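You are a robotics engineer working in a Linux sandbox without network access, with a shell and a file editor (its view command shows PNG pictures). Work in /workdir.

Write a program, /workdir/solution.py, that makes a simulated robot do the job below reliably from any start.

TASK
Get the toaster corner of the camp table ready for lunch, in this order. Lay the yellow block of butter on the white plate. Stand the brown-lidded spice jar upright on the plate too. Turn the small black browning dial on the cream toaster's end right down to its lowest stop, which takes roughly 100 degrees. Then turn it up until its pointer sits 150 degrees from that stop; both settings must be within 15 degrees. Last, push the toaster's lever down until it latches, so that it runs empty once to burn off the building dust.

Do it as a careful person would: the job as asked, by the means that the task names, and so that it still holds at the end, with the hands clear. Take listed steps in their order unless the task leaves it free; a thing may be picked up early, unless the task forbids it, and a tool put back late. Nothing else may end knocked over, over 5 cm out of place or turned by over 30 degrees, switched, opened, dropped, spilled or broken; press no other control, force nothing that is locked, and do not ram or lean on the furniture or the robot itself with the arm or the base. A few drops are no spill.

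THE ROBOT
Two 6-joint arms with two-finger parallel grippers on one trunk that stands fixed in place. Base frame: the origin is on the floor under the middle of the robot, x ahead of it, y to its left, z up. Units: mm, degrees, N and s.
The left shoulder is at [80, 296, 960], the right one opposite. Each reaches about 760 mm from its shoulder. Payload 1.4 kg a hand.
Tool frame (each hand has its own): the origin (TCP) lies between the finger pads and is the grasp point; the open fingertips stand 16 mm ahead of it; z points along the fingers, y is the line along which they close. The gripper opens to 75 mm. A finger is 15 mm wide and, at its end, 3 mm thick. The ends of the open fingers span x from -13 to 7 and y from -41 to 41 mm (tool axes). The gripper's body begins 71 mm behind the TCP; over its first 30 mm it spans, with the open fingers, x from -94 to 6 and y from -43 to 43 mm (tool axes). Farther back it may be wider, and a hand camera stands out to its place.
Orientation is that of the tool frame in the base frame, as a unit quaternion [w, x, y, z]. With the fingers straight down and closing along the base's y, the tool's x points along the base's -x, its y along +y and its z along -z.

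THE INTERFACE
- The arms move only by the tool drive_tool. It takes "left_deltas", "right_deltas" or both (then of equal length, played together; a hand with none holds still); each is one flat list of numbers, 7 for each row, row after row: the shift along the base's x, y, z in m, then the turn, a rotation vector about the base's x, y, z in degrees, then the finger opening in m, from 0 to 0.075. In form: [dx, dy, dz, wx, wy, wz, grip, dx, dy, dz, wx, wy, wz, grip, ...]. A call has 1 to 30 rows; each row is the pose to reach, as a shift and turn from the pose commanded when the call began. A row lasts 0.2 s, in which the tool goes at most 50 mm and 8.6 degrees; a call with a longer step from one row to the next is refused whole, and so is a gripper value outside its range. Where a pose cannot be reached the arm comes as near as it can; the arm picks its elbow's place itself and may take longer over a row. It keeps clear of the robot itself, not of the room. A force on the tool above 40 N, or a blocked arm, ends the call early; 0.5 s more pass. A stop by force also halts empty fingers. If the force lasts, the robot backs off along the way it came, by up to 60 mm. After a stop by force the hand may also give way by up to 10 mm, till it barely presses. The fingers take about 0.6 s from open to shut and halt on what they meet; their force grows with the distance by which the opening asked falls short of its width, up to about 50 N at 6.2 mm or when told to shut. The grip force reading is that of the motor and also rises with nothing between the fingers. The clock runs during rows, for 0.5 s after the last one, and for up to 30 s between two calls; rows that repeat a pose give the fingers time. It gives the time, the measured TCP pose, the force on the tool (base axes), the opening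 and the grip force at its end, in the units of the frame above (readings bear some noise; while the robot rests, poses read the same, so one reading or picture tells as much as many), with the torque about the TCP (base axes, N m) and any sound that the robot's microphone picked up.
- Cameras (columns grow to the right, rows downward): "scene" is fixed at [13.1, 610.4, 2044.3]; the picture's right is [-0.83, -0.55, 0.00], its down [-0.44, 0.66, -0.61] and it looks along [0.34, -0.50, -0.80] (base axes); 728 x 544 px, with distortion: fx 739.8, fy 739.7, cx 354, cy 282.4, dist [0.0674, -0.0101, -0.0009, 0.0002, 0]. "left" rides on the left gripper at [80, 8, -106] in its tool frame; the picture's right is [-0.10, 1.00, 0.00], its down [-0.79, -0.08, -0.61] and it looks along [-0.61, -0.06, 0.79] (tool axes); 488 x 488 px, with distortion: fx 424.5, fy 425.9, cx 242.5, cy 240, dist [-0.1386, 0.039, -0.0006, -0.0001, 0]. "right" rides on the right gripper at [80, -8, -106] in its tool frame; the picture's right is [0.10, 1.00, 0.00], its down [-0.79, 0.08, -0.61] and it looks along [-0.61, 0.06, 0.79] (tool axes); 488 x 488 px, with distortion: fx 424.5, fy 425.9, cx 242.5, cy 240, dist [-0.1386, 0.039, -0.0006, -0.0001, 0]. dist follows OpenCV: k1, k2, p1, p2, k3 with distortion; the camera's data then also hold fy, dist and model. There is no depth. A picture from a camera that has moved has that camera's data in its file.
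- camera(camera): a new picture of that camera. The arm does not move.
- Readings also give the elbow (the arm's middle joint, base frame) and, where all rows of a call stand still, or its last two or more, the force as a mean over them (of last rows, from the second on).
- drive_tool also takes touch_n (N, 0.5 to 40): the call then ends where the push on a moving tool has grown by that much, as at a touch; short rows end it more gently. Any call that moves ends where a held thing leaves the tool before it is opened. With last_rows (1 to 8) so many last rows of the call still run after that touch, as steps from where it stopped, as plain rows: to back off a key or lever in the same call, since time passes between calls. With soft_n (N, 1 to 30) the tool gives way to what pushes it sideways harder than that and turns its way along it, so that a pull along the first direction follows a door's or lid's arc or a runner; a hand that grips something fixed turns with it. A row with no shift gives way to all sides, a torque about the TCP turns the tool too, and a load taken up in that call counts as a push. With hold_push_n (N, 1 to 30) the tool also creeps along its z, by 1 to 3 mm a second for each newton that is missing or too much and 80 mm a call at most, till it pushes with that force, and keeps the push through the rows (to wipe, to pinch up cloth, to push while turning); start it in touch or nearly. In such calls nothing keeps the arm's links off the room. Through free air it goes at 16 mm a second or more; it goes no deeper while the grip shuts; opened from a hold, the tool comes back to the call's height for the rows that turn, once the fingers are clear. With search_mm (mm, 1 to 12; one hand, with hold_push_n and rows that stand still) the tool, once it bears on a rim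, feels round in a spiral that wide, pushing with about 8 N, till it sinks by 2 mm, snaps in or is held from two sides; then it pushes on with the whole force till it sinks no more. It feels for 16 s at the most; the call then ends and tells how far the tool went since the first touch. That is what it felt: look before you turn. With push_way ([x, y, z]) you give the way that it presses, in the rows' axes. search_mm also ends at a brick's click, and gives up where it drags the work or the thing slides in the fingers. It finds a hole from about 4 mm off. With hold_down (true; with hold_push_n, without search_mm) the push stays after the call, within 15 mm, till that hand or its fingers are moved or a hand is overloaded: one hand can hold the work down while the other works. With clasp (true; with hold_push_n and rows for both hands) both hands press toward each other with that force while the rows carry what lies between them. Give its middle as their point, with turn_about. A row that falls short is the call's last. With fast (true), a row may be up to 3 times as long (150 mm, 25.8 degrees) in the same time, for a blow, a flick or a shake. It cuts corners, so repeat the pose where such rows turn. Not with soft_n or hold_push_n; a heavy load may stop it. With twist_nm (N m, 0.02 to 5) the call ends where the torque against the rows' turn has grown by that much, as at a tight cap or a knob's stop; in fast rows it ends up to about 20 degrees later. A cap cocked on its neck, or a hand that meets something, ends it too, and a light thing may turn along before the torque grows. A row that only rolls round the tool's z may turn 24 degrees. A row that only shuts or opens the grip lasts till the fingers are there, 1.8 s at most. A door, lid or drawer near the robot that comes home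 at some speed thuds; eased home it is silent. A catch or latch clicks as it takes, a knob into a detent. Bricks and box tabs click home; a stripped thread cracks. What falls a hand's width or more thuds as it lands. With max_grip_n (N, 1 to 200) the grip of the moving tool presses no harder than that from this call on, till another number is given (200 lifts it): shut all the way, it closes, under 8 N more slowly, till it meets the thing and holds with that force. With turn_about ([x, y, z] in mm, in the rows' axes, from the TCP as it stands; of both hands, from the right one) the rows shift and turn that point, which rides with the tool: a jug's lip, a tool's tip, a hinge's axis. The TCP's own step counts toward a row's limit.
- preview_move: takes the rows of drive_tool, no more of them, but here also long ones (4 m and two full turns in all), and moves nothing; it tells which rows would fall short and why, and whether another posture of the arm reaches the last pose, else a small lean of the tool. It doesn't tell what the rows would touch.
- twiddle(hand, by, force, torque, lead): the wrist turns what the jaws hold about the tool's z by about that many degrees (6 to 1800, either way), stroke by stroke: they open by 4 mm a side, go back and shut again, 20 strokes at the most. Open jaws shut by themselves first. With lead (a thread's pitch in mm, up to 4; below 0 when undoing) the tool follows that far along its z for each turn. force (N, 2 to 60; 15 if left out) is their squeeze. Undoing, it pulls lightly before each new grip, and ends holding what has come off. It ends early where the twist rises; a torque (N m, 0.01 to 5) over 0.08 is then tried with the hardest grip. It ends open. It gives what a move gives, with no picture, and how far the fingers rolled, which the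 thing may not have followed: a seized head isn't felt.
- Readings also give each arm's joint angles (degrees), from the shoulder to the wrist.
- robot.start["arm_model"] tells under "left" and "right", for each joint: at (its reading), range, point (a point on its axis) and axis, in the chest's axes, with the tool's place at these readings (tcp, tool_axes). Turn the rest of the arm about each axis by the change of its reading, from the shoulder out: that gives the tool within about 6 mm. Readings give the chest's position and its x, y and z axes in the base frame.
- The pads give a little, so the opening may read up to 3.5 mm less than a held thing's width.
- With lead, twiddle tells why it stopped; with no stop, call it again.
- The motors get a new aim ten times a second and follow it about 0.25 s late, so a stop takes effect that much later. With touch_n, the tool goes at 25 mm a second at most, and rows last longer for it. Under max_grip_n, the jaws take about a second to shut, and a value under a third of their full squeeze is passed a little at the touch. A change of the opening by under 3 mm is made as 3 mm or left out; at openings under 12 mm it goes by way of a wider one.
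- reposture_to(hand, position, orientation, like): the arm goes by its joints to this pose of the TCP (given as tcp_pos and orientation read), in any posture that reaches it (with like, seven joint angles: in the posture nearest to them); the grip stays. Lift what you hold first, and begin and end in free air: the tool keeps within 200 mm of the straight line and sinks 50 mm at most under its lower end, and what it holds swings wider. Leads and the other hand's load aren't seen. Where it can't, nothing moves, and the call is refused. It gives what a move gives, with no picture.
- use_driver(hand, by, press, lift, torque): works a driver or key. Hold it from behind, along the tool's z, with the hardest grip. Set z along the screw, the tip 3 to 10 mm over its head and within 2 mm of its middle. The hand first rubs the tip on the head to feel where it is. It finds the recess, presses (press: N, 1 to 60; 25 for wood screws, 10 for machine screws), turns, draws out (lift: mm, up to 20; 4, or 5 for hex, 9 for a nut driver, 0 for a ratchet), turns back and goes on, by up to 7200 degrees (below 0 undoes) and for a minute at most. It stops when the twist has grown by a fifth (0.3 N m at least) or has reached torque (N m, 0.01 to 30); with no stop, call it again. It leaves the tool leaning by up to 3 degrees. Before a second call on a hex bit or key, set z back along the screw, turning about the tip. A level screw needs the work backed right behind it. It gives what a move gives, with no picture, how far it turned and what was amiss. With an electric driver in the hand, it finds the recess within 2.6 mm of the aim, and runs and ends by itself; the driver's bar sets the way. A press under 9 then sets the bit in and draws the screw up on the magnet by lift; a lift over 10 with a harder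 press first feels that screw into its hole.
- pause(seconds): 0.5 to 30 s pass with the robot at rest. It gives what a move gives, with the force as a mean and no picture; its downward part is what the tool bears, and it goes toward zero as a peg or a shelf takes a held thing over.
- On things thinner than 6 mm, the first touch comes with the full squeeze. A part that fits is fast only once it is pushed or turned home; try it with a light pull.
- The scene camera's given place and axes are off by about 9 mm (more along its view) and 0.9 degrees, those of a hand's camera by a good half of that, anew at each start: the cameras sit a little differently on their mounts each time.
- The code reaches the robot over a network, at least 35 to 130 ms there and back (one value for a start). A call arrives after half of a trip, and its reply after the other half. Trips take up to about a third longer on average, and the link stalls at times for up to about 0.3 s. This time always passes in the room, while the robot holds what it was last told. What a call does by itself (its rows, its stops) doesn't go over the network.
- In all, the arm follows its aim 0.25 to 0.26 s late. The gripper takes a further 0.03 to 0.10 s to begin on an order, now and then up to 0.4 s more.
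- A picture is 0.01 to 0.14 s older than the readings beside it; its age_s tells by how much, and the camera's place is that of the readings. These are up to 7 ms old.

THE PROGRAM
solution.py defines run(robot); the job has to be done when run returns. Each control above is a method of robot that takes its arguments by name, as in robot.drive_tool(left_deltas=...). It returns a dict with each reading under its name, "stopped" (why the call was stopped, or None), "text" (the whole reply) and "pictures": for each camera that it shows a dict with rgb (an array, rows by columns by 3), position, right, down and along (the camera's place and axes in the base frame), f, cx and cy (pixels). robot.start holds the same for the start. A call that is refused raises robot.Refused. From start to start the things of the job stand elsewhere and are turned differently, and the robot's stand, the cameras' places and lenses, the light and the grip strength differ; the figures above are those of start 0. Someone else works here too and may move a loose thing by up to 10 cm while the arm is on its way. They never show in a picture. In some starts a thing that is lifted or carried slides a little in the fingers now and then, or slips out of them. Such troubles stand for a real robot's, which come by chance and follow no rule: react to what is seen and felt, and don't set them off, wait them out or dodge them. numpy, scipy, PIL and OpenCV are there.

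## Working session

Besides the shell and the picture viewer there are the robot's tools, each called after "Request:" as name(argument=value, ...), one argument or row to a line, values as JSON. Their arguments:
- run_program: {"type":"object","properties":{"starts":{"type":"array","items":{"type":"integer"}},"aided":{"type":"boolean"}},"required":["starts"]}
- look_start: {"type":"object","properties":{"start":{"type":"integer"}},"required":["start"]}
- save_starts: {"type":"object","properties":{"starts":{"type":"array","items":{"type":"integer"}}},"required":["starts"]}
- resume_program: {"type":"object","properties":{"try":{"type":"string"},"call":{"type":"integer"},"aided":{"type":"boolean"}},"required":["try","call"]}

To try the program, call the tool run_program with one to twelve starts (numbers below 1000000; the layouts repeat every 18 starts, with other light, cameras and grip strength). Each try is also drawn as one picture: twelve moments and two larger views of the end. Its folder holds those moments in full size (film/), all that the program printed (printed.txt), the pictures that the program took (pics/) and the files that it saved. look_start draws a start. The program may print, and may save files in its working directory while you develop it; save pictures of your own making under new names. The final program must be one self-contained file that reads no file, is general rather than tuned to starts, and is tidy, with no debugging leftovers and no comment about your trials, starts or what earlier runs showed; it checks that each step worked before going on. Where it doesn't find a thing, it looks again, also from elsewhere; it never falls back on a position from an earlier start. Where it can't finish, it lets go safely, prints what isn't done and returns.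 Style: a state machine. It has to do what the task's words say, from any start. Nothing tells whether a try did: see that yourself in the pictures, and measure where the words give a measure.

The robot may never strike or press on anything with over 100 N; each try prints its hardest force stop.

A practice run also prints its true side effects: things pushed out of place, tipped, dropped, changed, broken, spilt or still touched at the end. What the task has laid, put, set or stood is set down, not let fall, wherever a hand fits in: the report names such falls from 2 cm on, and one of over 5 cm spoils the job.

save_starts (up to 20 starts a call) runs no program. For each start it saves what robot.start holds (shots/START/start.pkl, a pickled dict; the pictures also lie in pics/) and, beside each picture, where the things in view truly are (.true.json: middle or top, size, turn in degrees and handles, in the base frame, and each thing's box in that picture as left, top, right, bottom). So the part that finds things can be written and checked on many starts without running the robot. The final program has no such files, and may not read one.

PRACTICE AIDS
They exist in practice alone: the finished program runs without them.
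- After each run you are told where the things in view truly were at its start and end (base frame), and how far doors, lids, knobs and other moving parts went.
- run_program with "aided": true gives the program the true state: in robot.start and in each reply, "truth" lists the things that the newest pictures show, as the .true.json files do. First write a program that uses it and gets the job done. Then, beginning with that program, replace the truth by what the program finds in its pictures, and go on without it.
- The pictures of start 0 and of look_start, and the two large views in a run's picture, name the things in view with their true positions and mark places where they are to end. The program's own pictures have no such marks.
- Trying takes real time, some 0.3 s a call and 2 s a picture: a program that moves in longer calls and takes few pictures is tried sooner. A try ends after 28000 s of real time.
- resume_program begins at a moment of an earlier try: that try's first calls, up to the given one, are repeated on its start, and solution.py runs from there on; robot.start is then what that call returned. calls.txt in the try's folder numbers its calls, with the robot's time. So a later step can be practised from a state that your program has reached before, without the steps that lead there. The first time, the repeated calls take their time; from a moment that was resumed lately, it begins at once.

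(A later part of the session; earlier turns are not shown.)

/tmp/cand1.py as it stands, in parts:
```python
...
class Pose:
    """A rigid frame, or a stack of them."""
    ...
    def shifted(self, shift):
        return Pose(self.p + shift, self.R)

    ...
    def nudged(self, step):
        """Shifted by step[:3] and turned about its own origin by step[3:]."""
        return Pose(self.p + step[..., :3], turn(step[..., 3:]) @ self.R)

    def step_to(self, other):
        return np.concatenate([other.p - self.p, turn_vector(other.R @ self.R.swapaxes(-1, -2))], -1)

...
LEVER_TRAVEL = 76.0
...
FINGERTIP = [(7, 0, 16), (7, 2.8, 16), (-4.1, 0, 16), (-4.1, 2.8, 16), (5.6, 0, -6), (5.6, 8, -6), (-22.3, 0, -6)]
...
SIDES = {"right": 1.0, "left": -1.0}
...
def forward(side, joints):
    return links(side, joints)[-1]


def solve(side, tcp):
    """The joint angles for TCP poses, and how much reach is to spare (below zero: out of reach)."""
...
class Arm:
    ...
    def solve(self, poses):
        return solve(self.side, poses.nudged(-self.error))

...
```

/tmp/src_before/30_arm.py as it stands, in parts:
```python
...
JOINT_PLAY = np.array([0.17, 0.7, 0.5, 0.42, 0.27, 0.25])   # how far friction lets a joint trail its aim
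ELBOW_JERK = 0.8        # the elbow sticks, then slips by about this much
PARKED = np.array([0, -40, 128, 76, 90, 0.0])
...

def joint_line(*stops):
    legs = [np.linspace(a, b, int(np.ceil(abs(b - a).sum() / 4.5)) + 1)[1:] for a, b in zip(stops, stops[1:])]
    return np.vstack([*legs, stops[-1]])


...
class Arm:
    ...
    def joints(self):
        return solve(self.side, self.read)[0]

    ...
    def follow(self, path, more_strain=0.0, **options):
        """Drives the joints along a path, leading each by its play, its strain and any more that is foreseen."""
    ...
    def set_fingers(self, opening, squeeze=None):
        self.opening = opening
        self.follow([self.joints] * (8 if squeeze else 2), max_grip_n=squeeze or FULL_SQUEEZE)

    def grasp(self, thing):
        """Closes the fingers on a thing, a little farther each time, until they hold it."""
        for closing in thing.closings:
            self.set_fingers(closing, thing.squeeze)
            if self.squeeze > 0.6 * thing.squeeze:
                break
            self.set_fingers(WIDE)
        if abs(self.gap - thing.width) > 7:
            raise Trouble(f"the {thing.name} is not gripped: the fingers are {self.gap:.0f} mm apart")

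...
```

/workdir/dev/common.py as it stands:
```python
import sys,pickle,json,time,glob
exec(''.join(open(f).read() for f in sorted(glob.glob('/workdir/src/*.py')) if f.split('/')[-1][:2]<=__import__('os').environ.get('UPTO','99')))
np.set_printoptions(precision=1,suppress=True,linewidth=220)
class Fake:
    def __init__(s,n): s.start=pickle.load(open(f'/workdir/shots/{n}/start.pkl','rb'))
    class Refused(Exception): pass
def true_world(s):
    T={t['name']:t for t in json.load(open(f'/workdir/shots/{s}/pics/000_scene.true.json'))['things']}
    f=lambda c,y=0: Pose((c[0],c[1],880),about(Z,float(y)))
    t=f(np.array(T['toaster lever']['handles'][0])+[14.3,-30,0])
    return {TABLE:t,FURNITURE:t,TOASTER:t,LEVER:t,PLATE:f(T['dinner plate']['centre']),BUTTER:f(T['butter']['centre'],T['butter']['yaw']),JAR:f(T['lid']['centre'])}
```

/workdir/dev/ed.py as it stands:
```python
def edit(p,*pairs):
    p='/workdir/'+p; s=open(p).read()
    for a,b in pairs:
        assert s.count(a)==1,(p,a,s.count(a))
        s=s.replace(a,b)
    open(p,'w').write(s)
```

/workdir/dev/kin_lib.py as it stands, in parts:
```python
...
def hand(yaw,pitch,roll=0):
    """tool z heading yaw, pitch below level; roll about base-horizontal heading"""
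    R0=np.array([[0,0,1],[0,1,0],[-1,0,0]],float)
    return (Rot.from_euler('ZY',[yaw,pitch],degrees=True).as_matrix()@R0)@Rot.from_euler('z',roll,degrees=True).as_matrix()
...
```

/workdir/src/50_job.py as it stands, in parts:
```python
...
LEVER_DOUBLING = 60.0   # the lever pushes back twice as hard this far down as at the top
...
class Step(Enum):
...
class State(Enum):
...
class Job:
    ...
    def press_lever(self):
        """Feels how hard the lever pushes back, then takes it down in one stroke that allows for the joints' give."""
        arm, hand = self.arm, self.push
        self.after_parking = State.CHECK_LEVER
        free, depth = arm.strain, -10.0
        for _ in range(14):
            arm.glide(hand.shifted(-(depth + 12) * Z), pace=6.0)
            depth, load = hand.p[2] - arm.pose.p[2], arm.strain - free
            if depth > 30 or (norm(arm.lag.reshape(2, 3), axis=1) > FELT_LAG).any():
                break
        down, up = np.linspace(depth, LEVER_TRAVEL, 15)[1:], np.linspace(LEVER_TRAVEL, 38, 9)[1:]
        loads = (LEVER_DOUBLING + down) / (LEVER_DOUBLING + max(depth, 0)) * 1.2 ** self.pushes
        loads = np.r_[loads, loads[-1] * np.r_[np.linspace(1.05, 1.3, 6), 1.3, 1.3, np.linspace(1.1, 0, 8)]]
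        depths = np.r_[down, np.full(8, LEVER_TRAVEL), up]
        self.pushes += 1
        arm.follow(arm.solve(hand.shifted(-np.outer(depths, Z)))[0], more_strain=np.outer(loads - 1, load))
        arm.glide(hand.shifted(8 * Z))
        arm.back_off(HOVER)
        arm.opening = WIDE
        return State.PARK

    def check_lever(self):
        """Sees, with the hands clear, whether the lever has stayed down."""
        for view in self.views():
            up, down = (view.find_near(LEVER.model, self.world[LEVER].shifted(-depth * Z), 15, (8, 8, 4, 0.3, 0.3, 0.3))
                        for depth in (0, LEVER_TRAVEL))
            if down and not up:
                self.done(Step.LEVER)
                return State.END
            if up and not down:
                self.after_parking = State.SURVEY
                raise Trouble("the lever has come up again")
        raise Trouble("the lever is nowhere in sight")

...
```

```bash
cd /workdir; for r in 053_start1050 054_start1062 054_start1063 054_start1065; do echo "#### $r"; grep -B6 "TROUBLE in follow" runs/$r/notes.txt | sed 's/dq \[[^]]*\]//; s/strain \[[^]]*\]//' | cut -c1-150; done;  grep -A9 "== PRESS_LEVER" runs/054_start1064/notes.txt | cut -c1-220 | sed 's/dq \[[^]]*\]//'
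```

```text
#### 053_start1050
[47]   correct right by [-0.2  2.   0.4  3.6  0.4 -0.4] error [-0.5 -1.4  2.8 -0.2  2.2 -3. ]
[48]  r t106 n2 at [502. -75. 959.] off [-1.2  0.4 -0.8  0.1  0.2  0.5]   F [-3. -1.  0.] gap 75.0 0.0
[49]  r t108 n4 at [523. -70. 930.] off [ 1.1 -0.2  0.2 -0.2 -0.5 -0.3]   F [-5. -2. -0.] gap 75.0 0.0
[50]   locate yellow 1 (array([538.1, -67.8, 881.4]), 18.0, [1.0, 0.83])
[50]   correct right by [-1.6  3.2 -1.6 -0.1 -0.7  0.7] error [-2.   1.9  1.2 -0.4  1.5 -2.3]
[51]  r t109 n3 at [538. -63. 906.] off [ 0.7  1.8  1.   0.5 -0.2  0.1]   F [1. 2. 1.] gap 75.0 0.0
[52] TROUBLE in follow the right arm was stopped: stopped in row 4 (right hand): the held thing left the tool; the commanded pose is now the measured 
#### 054_start1062
[25]   locate yellow 1 (array([468.7, -66.5, 881.6]), 10.2, [0.96, 0.79])
[25]   correct left by [ 0.1  0.3 -1.8  0.3 -0.3  0.3] error [-3.8 -1.5  3.4  0.9 -0.8 -0.9]
[26]  l t66 n3 at [472. -69. 913.] off [ 3.3 -2.7  7.6 -0.9 -0.8 -0.1]   F [-3.  2. -0.] gap 74.9 0.0
[27]  l t67 n1 at [468. -66. 904.] off [-1.2 -0.4 -0.7  0.2  0.3  0.3]   F [ 4. -5.  2.] gap 74.9 0.0
[28]  l t70 n8 at [466. -66. 902.] off [-1.4  0.4 -2.4  0.3  0.2 -0.1]   F [ 0. -0.  1.] gap 53.5 3.2
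[29]  l t71 n2 at [467. -65. 902.] off [ 0.2  0.4 -0.1 -0.  -0.   0.1]   F [-2.  2. -1.] gap 74.6 0.0
[30] TROUBLE in follow the left arm was stopped: stopped in row 4 (left hand): the held thing left the tool; the commanded pose is now the measured on
#### 054_start1063
[47]   correct right by [ 1.4 -6.6 -2.  -0.7 -0.5 -0.3] error [10.8 12.2  9.4 -3.1 -5.5  2.1]
[48]  r t107 n1 at [ 519. -113.  946.] off [-1.9 -0.4 -0.8 -0.1  0.5 -0.2]   F [-6. -2. -1.] gap 75.1 0.0
[49]  r t109 n4 at [538. -91. 923.] off [-0.1  0.1 -0.9  0.2  0.2  0.1]   F [-8. -3. -1.] gap 75.1 0.1
[50]   locate yellow 1 (array([556.7, -65.5, 881. ]), 53.7, [0.98, 0.8])
[50]   correct right by [ 0.3  0.3 -0.9 -0.6 -0.2 -2.8] error [11.1 12.5  8.6 -3.7 -5.7 -0.6]
[51]  r t110 n3 at [553. -74. 907.] off [ 0.2 -0.7  2.  -0.2 -0.3 -0. ]   F [-9. -3. -1.] gap 75.1 0.0
[52] TROUBLE in follow the right arm was stopped: stopped in row 4 (right hand): the held thing left the tool; the commanded pose is now the measured 
--
[63]  r t146 n4 at [546. -82. 928.] off [ 0.6  1.1  2.   0.1 -0.1 -0.1]   F [-7. -4. -2.] gap 75.1 0.1
[64]   locate yellow 1 (array([559.5, -67.1, 879.8]), 51.3, [1.0, 0.82])
[64]   correct right by [-0.9  0.4  0.2  0.   0.  -0. ] error [11.3 13.7  8.7 -2.6 -5.2  2.5]
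[65]  r t147 n4 at [558. -68. 905.] off [-0.7 -0.9  0.1  0.2 -0.1  0.1]   F [-6. -2.  1.] gap 75.1 0.0
[66]  r t151 n8 at [560. -67. 905.] off [ 1.6  0.9  0.3 -0.  -0.2 -0.1]   F [-3. -1.  0.] gap 53.5 2.5
[67]  r t152 n2 at [560. -66. 906.] off [ 0.8  0.4  1.1 -0.1 -0.  -0. ]   F [-4. -1.  0.] gap 75.1 0.0
[68] TROUBLE in follow the right arm was stopped: stopped in row 4 (right hand): the held thing left the tool; the commanded pose is now the measured 
#### 054_start1065
[24]  l t67 n1 at [564.  75. 947.] off [-0.8 -0.2 -4.2  0.1  0.5 -0.1]   F [ 3. -1.  2.] gap 74.9 0.0
[25]  l t68 n4 at [569.  51. 926.] off [-0.1 -0.1 -0.5 -0.1  0.2 -0.1]   F [-10.   3.  -2.] gap 74.9 0.1
[26]   locate yellow 1 (array([573.5,  33. , 881.9]), 101.3, [0.92, 0.89])
[26]   correct left by [ 0.3 -2.3 -1.9 -0.1  0.2  0. ] error [-0.   8.8 -2.   2.3  1.6  1.6]
[27]  l t69 n3 at [571.  31. 908.] off [-2.2 -0.   3.3 -0.1 -0.2 -0. ]   F [-4.  1. -0.] gap 74.9 0.1
[28]  l t70 n1 at [574.  32. 905.] off [-0.1  1.3 -0.4  0.   0.1  0.3]   F [-7.  2. -2.] gap 74.9 0.0
[29] TROUBLE in follow the left arm was stopped: stopped in row 4 (left hand): the held thing left the tool; the commanded pose is now the measured on
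--
[45]  l t114 n4 at [570.  60. 933.] off [ 2.4 -0.7  6.6 -0.5 -1.2 -0.2]   F [-12.   4.  -2.] gap 74.9 0.0
[46]  l t115 n1 at [568.  60. 929.] off [-0.   0.1  2.4 -0.  -0.1 -0. ]   F [-3.  2. -0.] gap 74.9 0.1
[47]   locate yellow 1 (array([573. ,  31.5, 881.3]), 101.7, [0.96, 0.91])
[47]   correct left by [ 0.9 -0.8 -1.3 -0.  -0.1 -0.1] error [-0.2  9.2 -1.7  2.4  1.8  2.1]
[48]  l t116 n3 at [568.  40. 901.] off [-4.   0.7 -4.1  0.3  0.6  0.1]   F [-2.  1.  1.] gap 74.9 0.1
[49]  l t117 n1 at [574.  40. 907.] off [ 1.8  0.6  2.3 -0.  -0.3  0.1]   F [-7.  1. -0.] gap 74.9 0.0
[50] TROUBLE in follow the left arm was stopped: stopped in row 4 (left hand): the held thing left the tool; the commanded pose is now the measured on
[178] == PRESS_LEVER
[179]  l t361 n3 at [ 630.   60. 1060.] off [ 2.2 -1.7  6.5 -0.7 -1.2  0. ]  strain [-0.1  0.   0.6  1.4 -0.1 -0.2] F [ 5. -3.  3.] gap 0.0 41.4
[180]  l t362 n3 at [ 632.   60. 1059.] off [ 4.6 -1.4 11.2 -1.  -2.1  0.1]  strain [-0.1  0.2  1.   3.3 -0.2 -0.1] F [ 6. -4.  4.] gap 0.0 41.3
[181]  l t363 n3 at [ 630.   59. 1056.] off [ 2.5 -2.6  8.8 -0.9 -1.9  0.1]  strain [-0.2  0.5  0.8  5.2 -0.5 -0.1] F [ 1. -0.  4.] gap 0.0 42.3
[182]  l t364 n3 at [ 630.   63. 1050.] off [ 1.9  1.8  6.7 -0.7 -0.8 -0. ]  strain [ 0.1  1.   0.9  5.7 -0.  -0.2] F [ 3. -3.  5.] gap 0.0 40.9
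[183]  l t366 n3 at [ 630.   62. 1048.] off [ 2.2  0.7  9.8 -0.4 -1.6  0.4]  strain [ 0.1  1.4  1.   6.8 -0.5  0. ] F [ 2. -2.  6.] gap 0.0 41.5
[184] TROUBLE in follow the left arm was stopped: stopped in row 22 (left hand): the force on the tool passed its limit at 58 N (the readings are from after the stop); the commanded pose is now the measured one
[184] TROUBLE in press_lever the left arm was stopped: stopped in row 22 (left hand): the force on the tool passed its limit at 58 N (the readings are from after the stop); the commanded pose is now the measured one
[184] == RECOVER
[185]  l t372 n2 at [593.  76. 903.] off [-0.9  4.5  0.5  0.6  0.4  0.6]  strain [ 0.2  0.2  0.1 -1.  -0.5  0. ] F [0. 1. 1.] gap 75.0 0.0
```

```bash
cd /workdir && cat > dev/t_stops.py <<'EOF'
exec(open('/workdir/dev/common.py').read())
import re
for f in sorted(glob.glob('/workdir/runs/*/log.pkl')):
    run=f.split('/')[-2]
    if int(run[:3])<int(sys.argv[1]): continue
    L=pickle.load(open(f,'rb'))
    for i,e in enumerate(L):
        r=e['reply']
        if e['call']=='drive_tool' and r['stopped'] and sys.argv[2] in r['stopped']:
            h='left' if 'left_deltas' in e['kw'] else 'right'; rows=np.reshape(e['kw'][h+'_deltas'],(-1,7))
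            p0=[x['reply'] for x in L[:i] if x['call']=='drive_tool'][-1]
            print(run,i+1,h,len(rows),re.findall(r'row \d+|\d+ N',r['stopped']),'asked',round(rows[-1,6]*1000,1),'gap',r[h+'_opening'],'f',r[h+'_finger_force'],'from',np.array(p0[h+'_tcp_pos']),'to',np.array(r[h+'_tcp_pos']),'F',np.array(r[h+'_wrist_force']),'lowest row',round(rows[:,2].min()*1000))
EOF
python3 dev/t_stops.py 37 "left the tool"; python3 dev/t_stops.py 30 "limit"; python3 - <<'EOF'
import pickle
L=pickle.load(open('/workdir/runs/054_start1064/log.pkl','rb')); print(L[183]['reply']['text'][:1500])
EOF
ls runs/054_start1064/film
```

```text
037_start1002 68 left 5 ['row 4'] asked 0.0 gap 37.2 f 22.0 from [557.2  63.3 939.8] to [556.9  63.8 973.8] F [ 0.4  0.3 -0.1] lowest row 13
037_start1010 127 left 22 ['row 16'] asked 0.0 gap 29.4 f 0.3 from [495.3  36.2 944.6] to [512.7 200.1 953.2] F [ 0.3 -0.3 -1. ] lowest row -34
043_start1002 37 left 11 ['row 9'] asked 53.0 gap 53.5 f 4.0 from [536.  -36.1 906.2] to [532.9 -33.7 909.8] F [ 0.7 -1.2 -0.4] lowest row 2
044_start1014 70 right 11 ['row 10'] asked 53.0 gap 53.4 f 0.0 from [547.6 -98.4 903.1] to [ 543.7 -100.   913.4] F [ 0.3 -0.6  0.3] lowest row 5
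044_start1022 26 left 8 ['row 4'] asked 53.0 gap 52.8 f 7.4 from [470.8  10.5 902.6] to [472.7   9.5 904. ] F [-2.9  1.2  0.3] lowest row 0
048_start1034 30 left 8 ['row 4'] asked 53.0 gap 52.1 f 7.1 from [474.5  -4.9 909.1] to [473.5  -4.1 903.8] F [ 0.3 -0.3  0.9] lowest row 0
053_start1050 52 right 8 ['row 4'] asked 53.0 gap 52.0 f 8.0 from [539.8 -64.6 904.8] to [540.9 -63.9 905.2] F [-2.  -0.4  1. ] lowest row 0
054_start1062 30 left 8 ['row 4'] asked 52.5 gap 52.3 f 6.4 from [470.4 -63.9 898.5] to [470.3 -63.7 898. ] F [ 0.8 -1.6  1.9] lowest row 0
054_start1063 52 right 8 ['row 4'] asked 53.0 gap 52.9 f 7.2 from [541.9 -86.7 898.4] to [544.2 -84.7 899.4] F [-2.7 -0.7  0.1] lowest row 0
054_start1063 68 right 8 ['row 4'] asked 52.5 gap 51.8 f 7.8 from [549.  -80.1 897.8] to [549.3 -80.4 898.1] F [ 0.1 -0.1  0.1] lowest row 0
054_start1065 29 left 8 ['row 4'] asked 53.0 gap 53.0 f 4.6 from [573.6  23.  906.6] to [574.5  22.5 908. ] F [ 1.1 -0.4 -0.8] lowest row 0
054_start1065 50 left 8 ['row 4'] asked 53.0 gap 52.3 f 7.2 from [574.1  30.9 909. ] to [573.   30.2 905.4] F [-0.3  0.1 -0.5] lowest row 0
030_start136 169 right 30 ['row 15', '41 N'] asked 0.0 gap 0.0 f 0.0 from [ 640.1    0.9 1032.2] to [638.4   3.9 991.1] F [0.6 1.3 0.7] lowest row -106
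037_start1006 188 right 30 ['row 19', '40 N'] asked 0.0 gap 0.0 f 0.0 from [ 638.6  -47.4 1038.1] to [637.  -47.5 989.3] F [2.2 0.2 1.1] lowest row -106
044_start1017 173 right 30 ['row 16', '40 N'] asked 0.0 gap 0.0 f 0.0 from [ 594.9  -44.8 1034.5] to [594.9 -52.4 984.2] F [-4.5 -1.8  0. ] lowest row -99
044_start1019 250 left 30 ['row 16', '40 N'] asked 0.0 gap 0.0 f 0.0 from [ 636.9   43.9 1058.1] to [ 638.7   48.1 1001.6] F [0.2 0.  1.2] lowest row -128
048_start1029 212 left 30 ['row 18', '40 N'] asked 0.0 gap 0.0 f 0.1 from [ 693.2   49.4 1046.2] to [690.8  52.5 986.2] F [-1.4  1.6  0. ] lowest row -156
048_start1032 187 right 30 ['row 21', '50 N'] asked 0.0 gap 0.0 f 0.0 from [ 644.2   -7.2 1038.4] to [638.2  -6.7 988.3] F [1.1 0.1 1.5] lowest row -106
053_start1053 152 right 30 ['row 22', '40 N'] asked 0.0 gap 0.0 f 0.1 from [ 597.5  -44.9 1048.8] to [595.6 -45.2 985.5] F [2.9 1.4 0.2] lowest row -119
053_start1059 145 right 30 ['row 17', '43 N'] asked 0.0 gap 0.0 f 0.1 from [ 641.1  -42.6 1066.4] to [ 637.5  -45.4 1009.3] F [1.9 1.3 0.9] lowest row -143
054_start1064 184 left 30 ['row 22', '58 N'] asked 0.0 gap 0.0 f 0.1 from [ 639.4   52.9 1043.2] to [603.6  62.1 898. ] F [0.1 0.4 0.7] lowest row -127
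time: 370.7
left_tcp_pos: [603.6, 62.1, 898.0]
left_orientation: [0.453, 0.089, 0.887, 0.013]
left_wrist_force: [0.1, 0.4, 0.7]
left_ft_torque: [-0.02, -0.08, 0.02]
left_opening: 0.0
left_finger_force: 0.1
left_joint angles: [28.5, 42.1, 0.0, 79.7, 6.8, 109.5, 7.5]
left_elbow: [233.0, 205.8, 1156.1]
right_tcp_pos: [173.8, -298.9, 986.5]
right_orientation: [0.141, 0.005, 0.99, 0.005]
right_wrist_force: [0.1, -0.9, 0.5]
right_ft_torque: [0.01, -0.02, 0.0]
right_opening: 38.0
right_finger_force: 0.0
right_joint angles: [-0.4, -41.0, 0.0, 128.6, 76.2, 89.3, 0.2]
right_elbow: [-93.1, -299.0, 1158.8]
left joints allow a turn about the tool's z of: [120.0, -110.0]
chest position: [-0.1, 0.1, 960.1]
chest axes: [[1.0, 0.0, 0.0], [0.0, 1.0, 0.0], [0.0, 0.0, 1.0]]
stops so far: 1, the hardest at 58 N
stopped in row 22 (left hand): the force on the tool passed its limit at 58 N (the readings are from after the stop); the commanded pose is now the measured one
00_0s.png
01_34s.png
02_59s.png
03_73s.png
04_101s.png
05_127s.png
06_168s.png
07_197s.png
08_281s.png
09_336s.png
10_359s.png
11_387s.png
```

```bash
cd /workdir && grep -A16 "== REACH_LEVER" runs/054_start1064/notes.txt | cut -c1-220 | sed 's/dq \[[^]]*\]//' | head -9; python3 - <<'EOF'
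exec(open('/workdir/dev/common.py').read())
L=pickle.load(open('/workdir/runs/054_start1064/log.pkl','rb'))
e=L[183]; print(np.reshape(e['kw']['left_deltas'],(-1,7))[[0,4,8,13,17,21,25,29]]*[1000,1000,1000,1,1,1,1])
for i in range(176,184): print(i+1, L[i]['reply'].get('left_joint angles'), L[i]['reply'].get('left_tcp_pos'))
EOF
python3 - <<'EOF'
import cv2
im=cv2.imread('/workdir/runs/054_start1064/film/10_359s.png'); print(im.shape)
EOF
n=$(grep -A8 "== REACH_LEVER" runs/054_start1064/notes.txt | grep locate | head -1 | sed 's/\[\([0-9]*\)\].*/\1/'); COLS=1 python3 dev/overlay.py runs/054_start1064 /tmp/o.png $n; python3 -c "
import cv2,numpy as np
a=cv2.imread('/tmp/o.png'); b=cv2.imread('/workdir/runs/054_start1064/film/10_359s.png'); h=700
cv2.imwrite('/tmp/o.png',np.hstack([cv2.resize(x,(int(x.shape[1]*h/x.shape[0]),h)) for x in (a,b)]))"
```

```text
[170] == REACH_LEVER
[172]  l t353 n57 at [569.  66. 999.] off [ 1.  -1.8 -4.1  0.1  0.2 -0.4]  strain [ 0.1  0.   0.1  0.2  0.3 -0. ] F [-8.  5. -2.] gap 74.5 0.2
[173]   locate dark 4 (array([647.8,  27.8, 876.8]), -0.6, [1.0, 0.89])
[173]   correct left by [9.6 2.4 5.7 0.1 1.8 0.1] error [-9.4  9.5  5.  -1.3  2.8  1.4]
[174]  l t356 n8 at [ 601.   64. 1076.] off [ 0.8 -0.4 -4.   0.5  0.6  0.1]  strain [-0.  -0.5  0.5 -0.4 -0.   0. ] F [ 2. -1.  0.] gap 0.0 42.2
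[175]  l t357 n1 at [ 601.   65. 1079.] off [ 0.3  1.2 -1.1  0.1 -0.   0. ]  strain [ 0.1 -0.4  0.1 -0.1  0.   0.1] F [11. -6.  4.] gap 0.0 42.1
[176]  l t358 n4 at [ 626.   60. 1067.] off [-1.5 -1.7  1.4 -0.3 -0.1  0.1]  strain [-0.1 -0.2 -0.1 -0.  -0.3 -0.2] F [-10.   5.  -3.] gap 0.0 41.3
[177]  l t359 n1 at [ 629.   61. 1068.] off [ 1.2 -0.9  3.4 -0.2 -0.5 -0.2]  strain [-0.1 -0.2  0.3  0.2 -0.1 -0.1] F [-9.  2. -2.] gap 0.0 41.7
[178]  l t360 n1 at [ 628.   62. 1067.] off [ 0.3  0.2  2.2 -0.2 -0.3  0.1]  strain [-0.1 -0.   0.2  0.5 -0.1 -0.1] F [-2.  1. -1.] gap 0.0 41.5
[[  -4.2   -2.    -2.6   -0.2    2.2   -0.5    0. ]
 [ -11.9    1.   -38.5    1.     4.6   -0.6    0. ]
 [ -19.7    4.   -69.     2.1    6.9   -0.8    0. ]
 [ -30.2    8.4 -106.7    3.4    9.7   -0.9    0. ]
 [ -40.4   12.4 -120.5    4.9   12.8   -1.     0. ]
 [ -45.7   14.5 -127.2    5.6   14.4   -1.1    0. ]
 [  -9.9    0.3  -41.3   -0.1    2.6   -0.6    0. ]
 [  12.6   -6.8   29.8   -4.7   -7.2   -0.1    0. ]]
177 [27.9, 37.4, 0.0, 60.6, 15.2, 109.7, 6.8] [638.4, 51.3, 1063.5]
178 [28.0, 37.4, 0.0, 60.6, 15.7, 110.1, 7.1] [637.5, 52.4, 1062.4]
179 [28.1, 37.3, 0.0, 63.3, 12.1, 110.3, 7.0] [639.4, 50.5, 1054.7]
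180 [27.9, 36.9, 0.0, 64.9, 9.6, 110.1, 6.8] [641.8, 50.8, 1053.9]
181 [28.1, 36.8, 0.0, 65.6, 9.4, 110.2, 6.9] [639.7, 49.6, 1050.7]
182 [27.7, 36.7, 0.0, 66.2, 10.0, 109.7, 7.0] [639.1, 54.0, 1045.4]
183 [28.0, 36.7, 0.0, 67.1, 8.5, 110.6, 6.7] [639.4, 52.9, 1043.2]
184 [28.5, 42.1, 0.0, 79.7, 6.8, 109.5, 7.5] [603.6, 62.1, 898.0]
(400, 640, 3)
```

View /tmp/o.png

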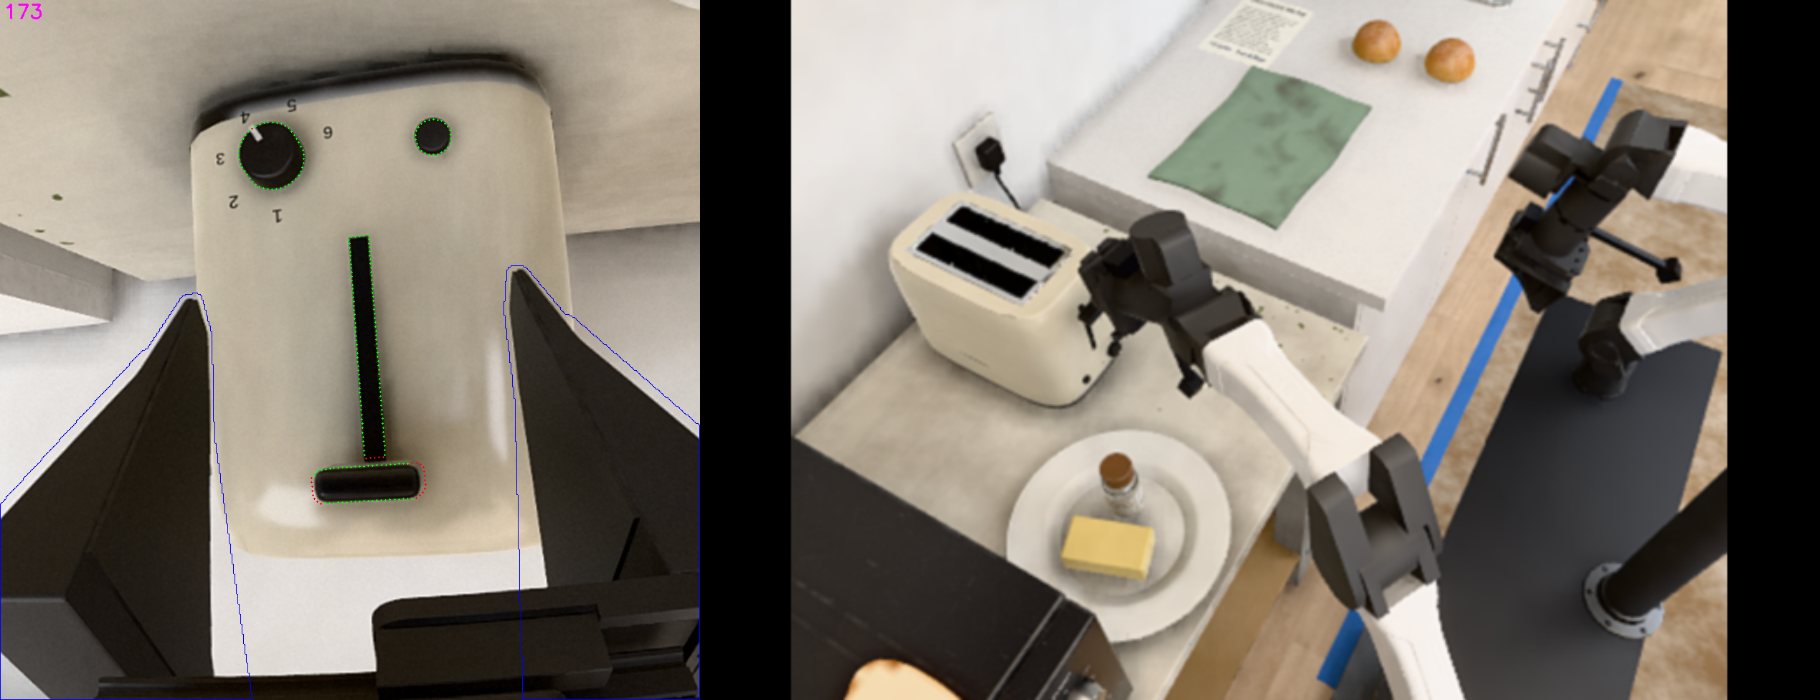

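```bash
cd /workdir && cat > dev/t_stiff.py <<'EOF'
exec(open('/workdir/dev/common.py').read())
def jac(side,q):
    return forward(side,q).step_to(forward(side,q+0.01*np.eye(6)))/0.01     # rows: joints; mm/deg, deg/deg
rows=[];presses=[]
for f in sorted(glob.glob('/workdir/runs/*/log.pkl')):
    run=f.split('/')[-2]
    if int(run[:3])<44: continue
    L=pickle.load(open(f,'rb')); N=open(f.replace('log.pkl','notes.txt')).read().split('\n')
    starts=[int(l[1:l.index(']')]) for l in N if '== PRESS_LEVER' in l]
    def rec(e):
        r=e['reply']; h=e['arm']; side=SIDES[h]; w,x,y,z=r[h+'_orientation']
        q=solve(side,Pose(r[h+'_tcp_pos'],Rotation.from_quat([x,y,z,w]).as_matrix()))[0]
        return dict(side=side,q=q,aim=e['aim'],slack=e['slack'],want=e['want'],F=np.array(r[h+'_wrist_force']),T=np.array(r[h+'_ft_torque']),error=e['error'])
    for e in L:
        if 'aim' in e: rows.append(rec(e))
    for s in starts:
        k=s; seq=[rec(L[s-1])]
        while k<len(L) and L[k]['call']=='drive_tool':
            h='left' if 'left_deltas' in L[k]['kw'] else 'right'
            if len(L[k]['kw'][h+'_deltas'])==210: break
            if 'aim' in L[k]: seq.append(rec(L[k]))
            k+=1
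        nxt=[l for l in N if l.startswith('[') and int(l[1:l.index(']')])>k and ('come up again' in l or '== PRESS' in l)]
        presses.append(dict(run=run,seq=seq,stroke=np.reshape(L[k]['kw'][h+'_deltas'],(-1,7)),stopped=L[k]['reply']['stopped'],after=np.array(L[k]['reply'][h+'_tcp_pos']),again=bool(nxt),n=starts.index(s)))
pickle.dump((rows,presses),open('/tmp/stiff.pkl','wb'))
tau=[];st=[]
for r in rows:
    J=jac(r['side'],r['q']); tau.append((J[:,:3]@r['F'])*57.296/1000+J[:,3:]@r['T']); st.append(r['aim']-r['q'])
tau=np.array(tau); st=np.array(st); np.set_printoptions(precision=3)
for j in range(6):
    A=np.c_[st[:,j],np.ones(len(st))]; c=np.linalg.lstsq(A,tau[:,j],rcond=None)[0]
    print(j+1,'Nm/deg, offset',c,'resid',(tau[:,j]-A@c).std().round(3),'corr',np.corrcoef(st[:,j],tau[:,j])[0,1].round(2),'strain sd',st[:,j].std().round(2))
print(len(presses))
EOF
python3 dev/t_stiff.py
```

```text
1 Nm/deg, offset [-0.514  0.028] resid 0.486 corr -0.25 strain sd 0.24
2 Nm/deg, offset [-0.694  0.089] resid 0.898 corr -0.52 strain sd 0.79
3 Nm/deg, offset [-1.255  0.056] resid 1.111 corr -0.61 strain sd 0.68
4 Nm/deg, offset [-0.108  0.149] resid 0.942 corr -0.14 strain sd 1.21
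5 Nm/deg, offset [-0.061 -0.037] resid 0.266 corr -0.12 strain sd 0.52
6 Nm/deg, offset [-0.023 -0.003] resid 0.115 corr -0.07 strain sd 0.36
54
```

```bash
cd /workdir && cat > dev/t_stiff2.py <<'EOF'
exec(open('/workdir/dev/common.py').read())
rows,presses=pickle.load(open('/tmp/stiff.pkl','rb'))
K=np.radians([80,80,80,10,10,10])
def tip(side,q): return forward(side,q)([[7,0,16]])[...,0,:]
def free_slide(side,aim,z,slack):
    q=aim.copy(); 
    for _ in range(12):
        J=(tip(side,q+0.01*np.eye(6))-tip(side,q))/0.01     # mm/deg
        d=J[:,2]*57.296/1000/K                              # deg per N upward
        F=(z-tip(side,q)[2]-J[:,2]@(aim-slack-q))/(J[:,2]@d)
        q=aim-slack+F*d
    return tip(side,q),F
for p in presses:
    s=p['seq']; a=s[-1]; side=a['side']; t0=tip(side,s[0]['q']); t1=tip(side,a['q'])
    top,F1=free_slide(side,a['aim'],t1[2],a['slack'])
    r=p['stroke'][21]; aim=solve(side,forward(side,a['aim']).nudged(np.r_[r[:3]*1000,r[3:6]]))[0]
    w=tip(side,a['want']); zb=t0[2]-10-76
    bot,F2=free_slide(side,aim,zb,a['slack'])
    print(p['run'][4:],p['n'],'lr'[side>0],'depth %4.0f'%(t0[2]-10-t1[2]),'tip-spot',(t1-w)[:2],'free top',(top-w)[:2],'F %.1f'%F1,'| free bottom',(bot-w)[:2],'F %.1f'%F2,'again' if p['again'] else '','STOP' if p['stopped'] else '')
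EOF
python3 dev/t_stiff2.py
```

```text
start1012 0 l depth   13 tip-spot [-0.3 -1.8] free top [-3.9  1.8] F 3.6 | free bottom [-5.2  9.5] F 8.5  
start1013 0 r depth   12 tip-spot [0.4 1. ] free top [-0.6 -2.3] F 4.5 | free bottom [ 5.7 -5.8] F 12.4  
start1015 0 r depth   11 tip-spot [1.6 1.2] free top [ 1.3 -0.8] F 4.2 | free bottom [ 0.  -4.7] F 10.2  
start1016 0 l depth   19 tip-spot [3.8 0.8] free top [-0.3  0.2] F 4.2 | free bottom [-11.5  -7.4] F 9.8  
start1017 0 r depth   23 tip-spot [3.  3.7] free top [ 1.7 -0.2] F 4.5 | free bottom [ -4.3 -12.9] F 10.6  STOP
start1018 0 r depth    5 tip-spot [2.9 0.6] free top [-1.7 -1.4] F 3.7 | free bottom [-14.5  -3.6] F 9.3  
start1019 0 l depth    9 tip-spot [ 1.4 -1.4] free top [0.6 0.9] F 3.9 | free bottom [-0.6  8.4] F 10.0  STOP
start1020 0 l depth   17 tip-spot [ 0.8 -0.5] free top [ 1.  -0.7] F 3.9 | free bottom [1.5 0.5] F 8.2  
start1021 0 l depth   14 tip-spot [ 1.2 -0.4] free top [0.7 1.1] F 3.7 | free bottom [-4.6  5.3] F 9.2  
start1022 0 l depth   30 tip-spot [ 0.5 -1.1] free top [ 0.1 -0.6] F 4.7 | free bottom [1.3 2. ] F 8.7  
start1023 0 r depth   13 tip-spot [ 1.5 -0.9] free top [ 0.3 -1. ] F 4.5 | free bottom [1.  5.5] F 11.3  
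start1024 0 r depth   22 tip-spot [ 1.2 -2.5] free top [-2.3 -2.4] F 3.9 | free bottom [-7.   4.6] F 8.3  
start1025 0 l depth   19 tip-spot [ 1.4 -0.7] free top [2. 1.] F 4.2 | free bottom [0.8 5.9] F 9.6  
start1026 0 r depth   13 tip-spot [ 3.7 -0. ] free top [-1.6 -2.9] F 4.5 | free bottom [-13.4  -2.4] F 11.1  
start1027 0 r depth   18 tip-spot [ 1.5 -0.1] free top [ 0.8 -2.7] F 4.0 | free bottom [-1.5 -1.9] F 9.0  
start1029 0 l depth    6 tip-spot [ 1.  -3.5] free top [-0.3 -0.5] F 3.7 | free bottom [-3.2 12.2] F 9.7 again 
start1029 1 l depth    9 tip-spot [ 1.2 -1.2] free top [0.2 0.5] F 4.0 | free bottom [-3.2  7.6] F 12.4  STOP
start1030 0 l depth    7 tip-spot [ 3.9 -0.1] free top [-0.4 -0.2] F 3.7 | free bottom [-10.7  -5.5] F 10.4  
start1031 0 r depth   26 tip-spot [2.7 2.3] free top [1.3 1. ] F 4.9 | free bottom [-0.1 -5.5] F 10.8  
start1032 0 r depth   19 tip-spot [ 1.4 -1.9] free top [-3.  -3.2] F 3.7 | free bottom [-8.5 -0.8] F 8.5  STOP
start1033 0 r depth   13 tip-spot [ 3.2 -1.3] free top [-0.4 -2.3] F 3.8 | free bottom [-12.1   4. ] F 9.1 again 
start1033 1 r depth   12 tip-spot [ 2.  -1.8] free top [ 2.1 -1.4] F 3.9 | free bottom [-1.6  7.6] F 11.1  
start1034 0 l depth    7 tip-spot [ 2.  -2.8] free top [-0.7  1.5] F 3.8 | free bottom [-5.5 15.6] F 10.0 again 
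start1034 1 l depth    1 tip-spot [ 0.2 -2.6] free top [ 0.7 -0.4] F 4.4 | free bottom [ 3.3 13.1] F 16.5  
start1035 0 r depth   28 tip-spot [1.9 2. ] free top [-3.4 -3. ] F 4.1 | free bottom [ -8.4 -12.5] F 8.7  
start1028 0 r depth    6 tip-spot [ 2.3 -0.3] free top [2.9 0.2] F 4.2 | free bottom [-4.   2.5] F 11.0  
start1047 0 l depth    7 tip-spot [ 3.1 -3. ] free top [ 0.  -1.7] F 4.2 | free bottom [-5.7  9.5] F 10.6  
start1011 0 l depth    5 tip-spot [2.7 1.5] free top [-1.8  1.6] F 3.7 | free bottom [-9.7 -6.6] F 9.7  
start1047 0 l depth    8 tip-spot [ 2.1 -0.6] free top [-0.1  0.3] F 4.1 | free bottom [-5.2  4. ] F 10.3  
start1048 0 l depth    5 tip-spot [ 2.9 -1.7] free top [ 2.1 -0.2] F 3.7 | free bottom [2.  3.9] F 10.2  
start1049 0 r depth   22 tip-spot [ 0.5 -1.1] free top [-3.7 -2.3] F 4.3 | free bottom [-4.8  4.1] F 10.3  
start1050 0 r depth   17 tip-spot [3.  0.9] free top [ 1.3 -1.3] F 3.8 | free bottom [-4.3 -2.7] F 9.1  
start1051 0 r depth   15 tip-spot [1.8 2.3] free top [1.  0.4] F 3.7 | free bottom [-1.4 -6.8] F 8.6  
start1052 0 l depth    7 tip-spot [ 2.9 -2.9] free top [-1.3  1.8] F 3.9 | free bottom [-8.8 17.7] F 10.6  
start1053 0 r depth    9 tip-spot [3.6 0.9] free top [ 1.  -0.8] F 4.1 | free bottom [-4.3  0.5] F 10.9  STOP
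start1054 0 r depth    5 tip-spot [1.1 0.3] free top [-1.1 -1.7] F 3.6 | free bottom [-3.2 -5.3] F 10.2  
start1055 0 l depth   11 tip-spot [ 2.1 -0. ] free top [2.1 1.1] F 4.1 | free bottom [-0.9  0.8] F 9.8  
start1056 0 l depth   16 tip-spot [ 0.2 -2.2] free top [-2.6  0. ] F 3.6 | free bottom [-3.7 10.8] F 8.3 again 
start1056 1 l depth    8 tip-spot [ 1.3 -0.2] free top [0.2 0.7] F 3.5 | free bottom [-5.7  0.4] F 10.9  
start1057 0 l depth   15 tip-spot [ 1.7 -1.7] free top [0.3 0.5] F 3.6 | free bottom [-2.6  5.2] F 8.1  
start1058 0 l depth   21 tip-spot [0.3 0.8] free top [-1.6  1.8] F 4.4 | free bottom [0.4 0.6] F 9.6  
start1059 0 r depth    5 tip-spot [3.9 2.1] free top [2.4 0.3] F 3.9 | free bottom [-3.4 -5.4] F 11.5  STOP
start1060 0 r depth   20 tip-spot [3.6 0.4] free top [ 0.6 -2.1] F 3.6 | free bottom [-8.3 -2.3] F 8.1  
start1061 0 l depth   14 tip-spot [ 3.4 -0.3] free top [-0.5  2. ] F 4.0 | free bottom [-9.2  2.8] F 9.8  
start1062 0 r depth    8 tip-spot [2.4 2.3] free top [-0.   0.5] F 4.4 | free bottom [-2.2 -8.3] F 12.1  
start1063 0 r depth   21 tip-spot [ 0.4 -1.2] free top [-1.8 -2.9] F 3.6 | free bottom [-5.3  3.4] F 8.0  
start1064 0 l depth    9 tip-spot [2.5 0.7] free top [-1.8  1.7] F 4.1 | free bottom [-9.5 -1.9] F 10.8  STOP
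start1065 0 l depth   14 tip-spot [0.5 1.6] free top [0.4 2.1] F 3.9 | free bottom [-1.2 -1.6] F 9.2  
start1066 0 l depth    8 tip-spot [3.7 0.2] free top [1.5 0.5] F 4.1 | free bottom [-6.  -4.5] F 10.0  
start1067 0 r depth   18 tip-spot [0.2 0.3] free top [-0.1 -1.1] F 4.7 | free bottom [ 0.2 -6.6] F 9.2  
start1068 0 r depth   27 tip-spot [2.7 1. ] free top [ 1.2 -0.2] F 4.1 | free bottom [-3.2 -0.3] F 8.7  
start1069 0 r depth   19 tip-spot [1.8 1.7] free top [1.5 0.2] F 4.1 | free bottom [-0.1 -5.7] F 8.8  
start1070 0 l depth    9 tip-spot [2.7 0.8] free top [ 2.2 -0.5] F 4.4 | free bottom [ 2.9 -7.7] F 12.2  
start1071 0 r depth    4 tip-spot [1.1 2.5] free top [ 0.5 -0.5] F 4.7 | free bottom [ -0.7 -13.7] F 13.8  
```

```bash
cd /workdir && python3 - <<'EOF'
exec(open('dev/ed.py').read())
edit('src/30_arm.py',
("""ELBOW_JERK = 0.8 ""","""JOINT_SOFTNESS = np.array([1, 1, 1, 8, 8, 8])   # how far the same torque bends each joint, relatively
ELBOW_JERK = 0.8 """),
('''def joint_line(''','''def rises(side, joints):
    """How far a degree of each joint raises the fingertips."""
    heights = forward(side, joints[..., None, :] + 0.01 * np.eye(7, 6, -1))(FINGERTIP[:1])[..., 0, 2]
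    return (heights[..., 1:] - heights[..., :1]) / 0.01


def joint_line('''))
edit('src/50_job.py',
("""        down, up = np.linspace(depth, LEVER_TRAVEL, 15)[1:], np.linspace(LEVER_TRAVEL, 38, 9)[1:]
        loads = (LEVER_DOUBLING + down) / (LEVER_DOUBLING + max(depth, 0)) * 1.2 ** self.pushes
        loads = np.r_[loads, loads[-1] * np.r_[np.linspace(1.05, 1.3, 6), 1.3, 1.3, np.linspace(1.1, 0, 8)]]
        depths = np.r_[down, np.full(8, LEVER_TRAVEL), up]
        self.pushes += 1
        arm.follow(arm.solve(hand.shifted(-np.outer(depths, Z)))[0], more_strain=np.outer(loads - 1, load))
""","""        slopes = rises(arm.side, arm.joints)
        felt = slopes @ load / (slopes ** 2 @ JOINT_SOFTNESS)   # the upright part; the rest would pull off the knob
        down, up = np.linspace(depth, LEVER_TRAVEL, 15)[1:], np.linspace(LEVER_TRAVEL, 38, 9)[1:]
        forces = felt * (LEVER_DOUBLING + down) / (LEVER_DOUBLING + max(depth, 0)) * 1.2 ** self.pushes
        forces = np.r_[forces, forces[-1] * np.r_[np.linspace(1.05, 1.3, 6), 1.3, 1.3, np.linspace(1.1, 0, 8)]]
        path = arm.solve(hand.shifted(-np.outer(np.r_[down, np.full(8, LEVER_TRAVEL), up], Z)))[0]
        self.pushes += 1
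        arm.follow(path, more_strain=forces[:, None] * JOINT_SOFTNESS * rises(arm.side, path) - load)
"""))
EOF
grep -n "left the tool" runs/054_start1063/calls.txt runs/054_start1065/calls.txt | cut -c1-200; sed -n '50,56p' runs/054_start1063/calls.txt | cut -c1-160; grep -n "0.053" runs/054_start1063/calls.txt | cut -c1-120 | head
cat > dev/x_grip.py <<'EOF'


def experiment(job):
    r = job.robot._r; h = "right"
    def show(t, R): print(t, R["stopped"], R[h + "_tcp_pos"], R[h + "_opening"], R[h + "_finger_force"])
    show("still", r.drive_tool(right_deltas=[0, 0, 0, 0, 0, 0, 0.053] * 4))
    show("lift", r.drive_tool(right_deltas=sum(([0, 0, 0.002 * k, 0, 0, 0, 0.053] for k in range(1, 13)), [])))
    show("still", r.drive_tool(right_deltas=[0, 0, 0, 0, 0, 0, 0.053] * 4))
EOF
dev/build.sh dev/rec0.py dev/x_grip.py
```

```text
50 108.8 s camera
51 110.2 s drive_tool
52 112.5 s drive_tool
53 113.8 s drive_tool
54 116.6 s drive_tool
55 123.3 s drive_tool
56 127.7 s drive_tool
```

Request:
resume_program(
  try="054_start1063",
  call=52,
)

```text
start 1063: the program ran to its end; ended at 120 s after 6 calls; force stops 0; side effects: butter is still touched; picture: runs/055_start1063/film.png
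truly, at the start (base frame, mm): butter middle [546.0, -80.0, 898.0], turned -129.0 degrees; dinner plate middle [498.0, 170.0, 892.0], turned 175.0 degrees; spice jar middle [443.0, -101.0, 930.0], turned 147.0 degrees; toaster browning dial middle [662.0, -30.0, 918.0], turned to 100.0 degrees (shut 0.0, open 250.0); toaster lever middle [771.0, 0.0, 1006.0], slid to -0.0 (shut 0.0, open 76.0); microwave power dial middle [380.0, 377.0, 1074.0], turned to 180.0 degrees (shut 0.0, open 180.0); lid middle [443.0, -101.0, 974.0], turned 147.0 degrees; microwave door middle [408.0, 606.0, 1021.0], turned to 0.0 degrees (shut 0.0, open 100.0); toaster cancel button middle [665.0, 30.0, 918.0], slid to -0.0 (shut 0.0, open 2.0)
truly, at the end (base frame, mm): butter middle [538.0, -83.0, 899.0], turned -127.0 degrees; dinner plate middle [498.0, 170.0, 892.0], turned 175.0 degrees; spice jar middle [579.0, -224.0, 930.0], turned 142.0 degrees; toaster browning dial middle [662.0, -30.0, 918.0], turned to 100.0 degrees (shut 0.0, open 250.0); toaster lever middle [771.0, 0.0, 1006.0], slid to -0.0 (shut 0.0, open 76.0); lid middle [579.0, -224.0, 974.0], turned 142.0 degrees; toaster cancel button middle [665.0, 30.0, 918.0], slid to -0.0 (shut 0.0, open 2.0); microwave timer dial middle [380.0, 377.0, 977.0], turned to 0.0 degrees (shut 0.0, open 300.0); microwave power dial middle [380.0, 377.0, 1074.0], turned to 180.0 degrees (shut 0.0, open 180.0); toaster middle [802.0, 0.0, 975.0], turned -90.0 degrees; microwave door middle [408.0, 606.0, 1021.0], turned to 0.0 degrees (shut 0.0, open 100.0); toaster cord middle [959.0, -143.0, 908.0]
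truly, parts that move: toaster browning dial turns from 0 (shut) to 250 (open) degrees: 100 at the start, 100 to 100 on the way, 100 at the end; toaster lever slides from 0 (shut) to 76 (open) mm: -0 at the start, -0 to -0 on the way, -0 at the end; microwave power dial turns from 0 (shut) to 180 (open) degrees: 180 at the start, 180 to 180 on the way, 180 at the end; microwave door turns from 0 (shut) to 100 (open) degrees: 0 at the start, 0 to 0 on the way, 0 at the end; toaster cancel button slides from 0 (shut) to 2 (open) mm: -0 at the start, -0 to -0 on the way, -0 at the end; microwave timer dial turns from 0 (shut) to 300 (open) degrees: 0 at the start, 0 to 0 on the way, 0 at the end
still None [544.5, -85.3, 899.6] 52.9 6.7
lift None [536.8, -88.1, 902.1] 52.7 5.9
still None [536.4, -88.2, 902.4] 52.7 5.6
```

Request:
resume_program(
  try="054_start1063",
  call=68,
)

```text
start 1063: the program ran to its end; ended at 162 s after 6 calls; force stops 0; side effects: butter is still touched; picture: runs/056_start1063/film.png
truly, at the start (base frame, mm): butter middle [546.0, -80.0, 898.0], turned -129.0 degrees; dinner plate middle [498.0, 170.0, 892.0], turned 175.0 degrees; spice jar middle [443.0, -101.0, 930.0], turned 147.0 degrees; toaster browning dial middle [662.0, -30.0, 918.0], turned to 100.0 degrees (shut 0.0, open 250.0); toaster lever middle [771.0, 0.0, 1006.0], slid to -0.0 (shut 0.0, open 76.0); microwave power dial middle [380.0, 377.0, 1074.0], turned to 180.0 degrees (shut 0.0, open 180.0); lid middle [443.0, -101.0, 974.0], turned 147.0 degrees; microwave door middle [408.0, 606.0, 1021.0], turned to 0.0 degrees (shut 0.0, open 100.0); toaster cancel button middle [665.0, 30.0, 918.0], slid to -0.0 (shut 0.0, open 2.0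)
truly, at the end (base frame, mm): butter middle [539.0, -84.0, 902.0], turned -129.0 degrees; dinner plate middle [498.0, 170.0, 892.0], turned 175.0 degrees; spice jar middle [579.0, -224.0, 930.0], turned 142.0 degrees; toaster browning dial middle [662.0, -30.0, 918.0], turned to 100.0 degrees (shut 0.0, open 250.0); toaster lever middle [771.0, 0.0, 1006.0], slid to -0.0 (shut 0.0, open 76.0); lid middle [579.0, -224.0, 974.0], turned 142.0 degrees; toaster cancel button middle [665.0, 30.0, 918.0], slid to -0.0 (shut 0.0, open 2.0); microwave timer dial middle [380.0, 377.0, 977.0], turned to 0.0 degrees (shut 0.0, open 300.0); microwave power dial middle [380.0, 377.0, 1074.0], turned to 180.0 degrees (shut 0.0, open 180.0); toaster middle [802.0, 0.0, 975.0], turned -90.0 degrees; microwave door middle [408.0, 606.0, 1021.0], turned to 0.0 degrees (shut 0.0, open 100.0); toaster cord middle [959.0, -143.0, 908.0]
truly, parts that move: toaster browning dial turns from 0 (shut) to 250 (open) degrees: 100 at the start, 100 to 100 on the way, 100 at the end; toaster lever slides from 0 (shut) to 76 (open) mm: -0 at the start, -0 to -0 on the way, -0 at the end; microwave power dial turns from 0 (shut) to 180 (open) degrees: 180 at the start, 180 to 180 on the way, 180 at the end; microwave door turns from 0 (shut) to 100 (open) degrees: 0 at the start, 0 to 0 on the way, 0 at the end; toaster cancel button slides from 0 (shut) to 2 (open) mm: -0 at the start, -0 to -0 on the way, -0 at the end; microwave timer dial turns from 0 (shut) to 300 (open) degrees: 0 at the start, 0 to 0 on the way, 0 at the end
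still None [549.4, -80.4, 898.2] 51.8 7.6
lift None [541.3, -83.6, 903.4] 51.8 7.4
still None [541.4, -83.6, 903.5] 51.8 7.7
```

```bash
cd /workdir && python3 - <<'EOF'
exec(open('dev/ed.py').read())
edit('src/30_arm.py',
("""            self.set_fingers(closing, thing.squeeze)
            if self.squeeze""","""            with suppress(Trouble):     # a light first touch can read as a loss; the squeeze tells
                self.set_fingers(closing, thing.squeeze)
            if self.squeeze"""))
EOF
cat > dev/x_lever.py <<'EOF'


def experiment(job):
    job.todo = [Step.LEVER]; job.choose = lambda: State.REACH_LEVER; job.run()
EOF
dev/build.sh dev/rec0.py dev/x_lever.py
```

```text
(no output)
```

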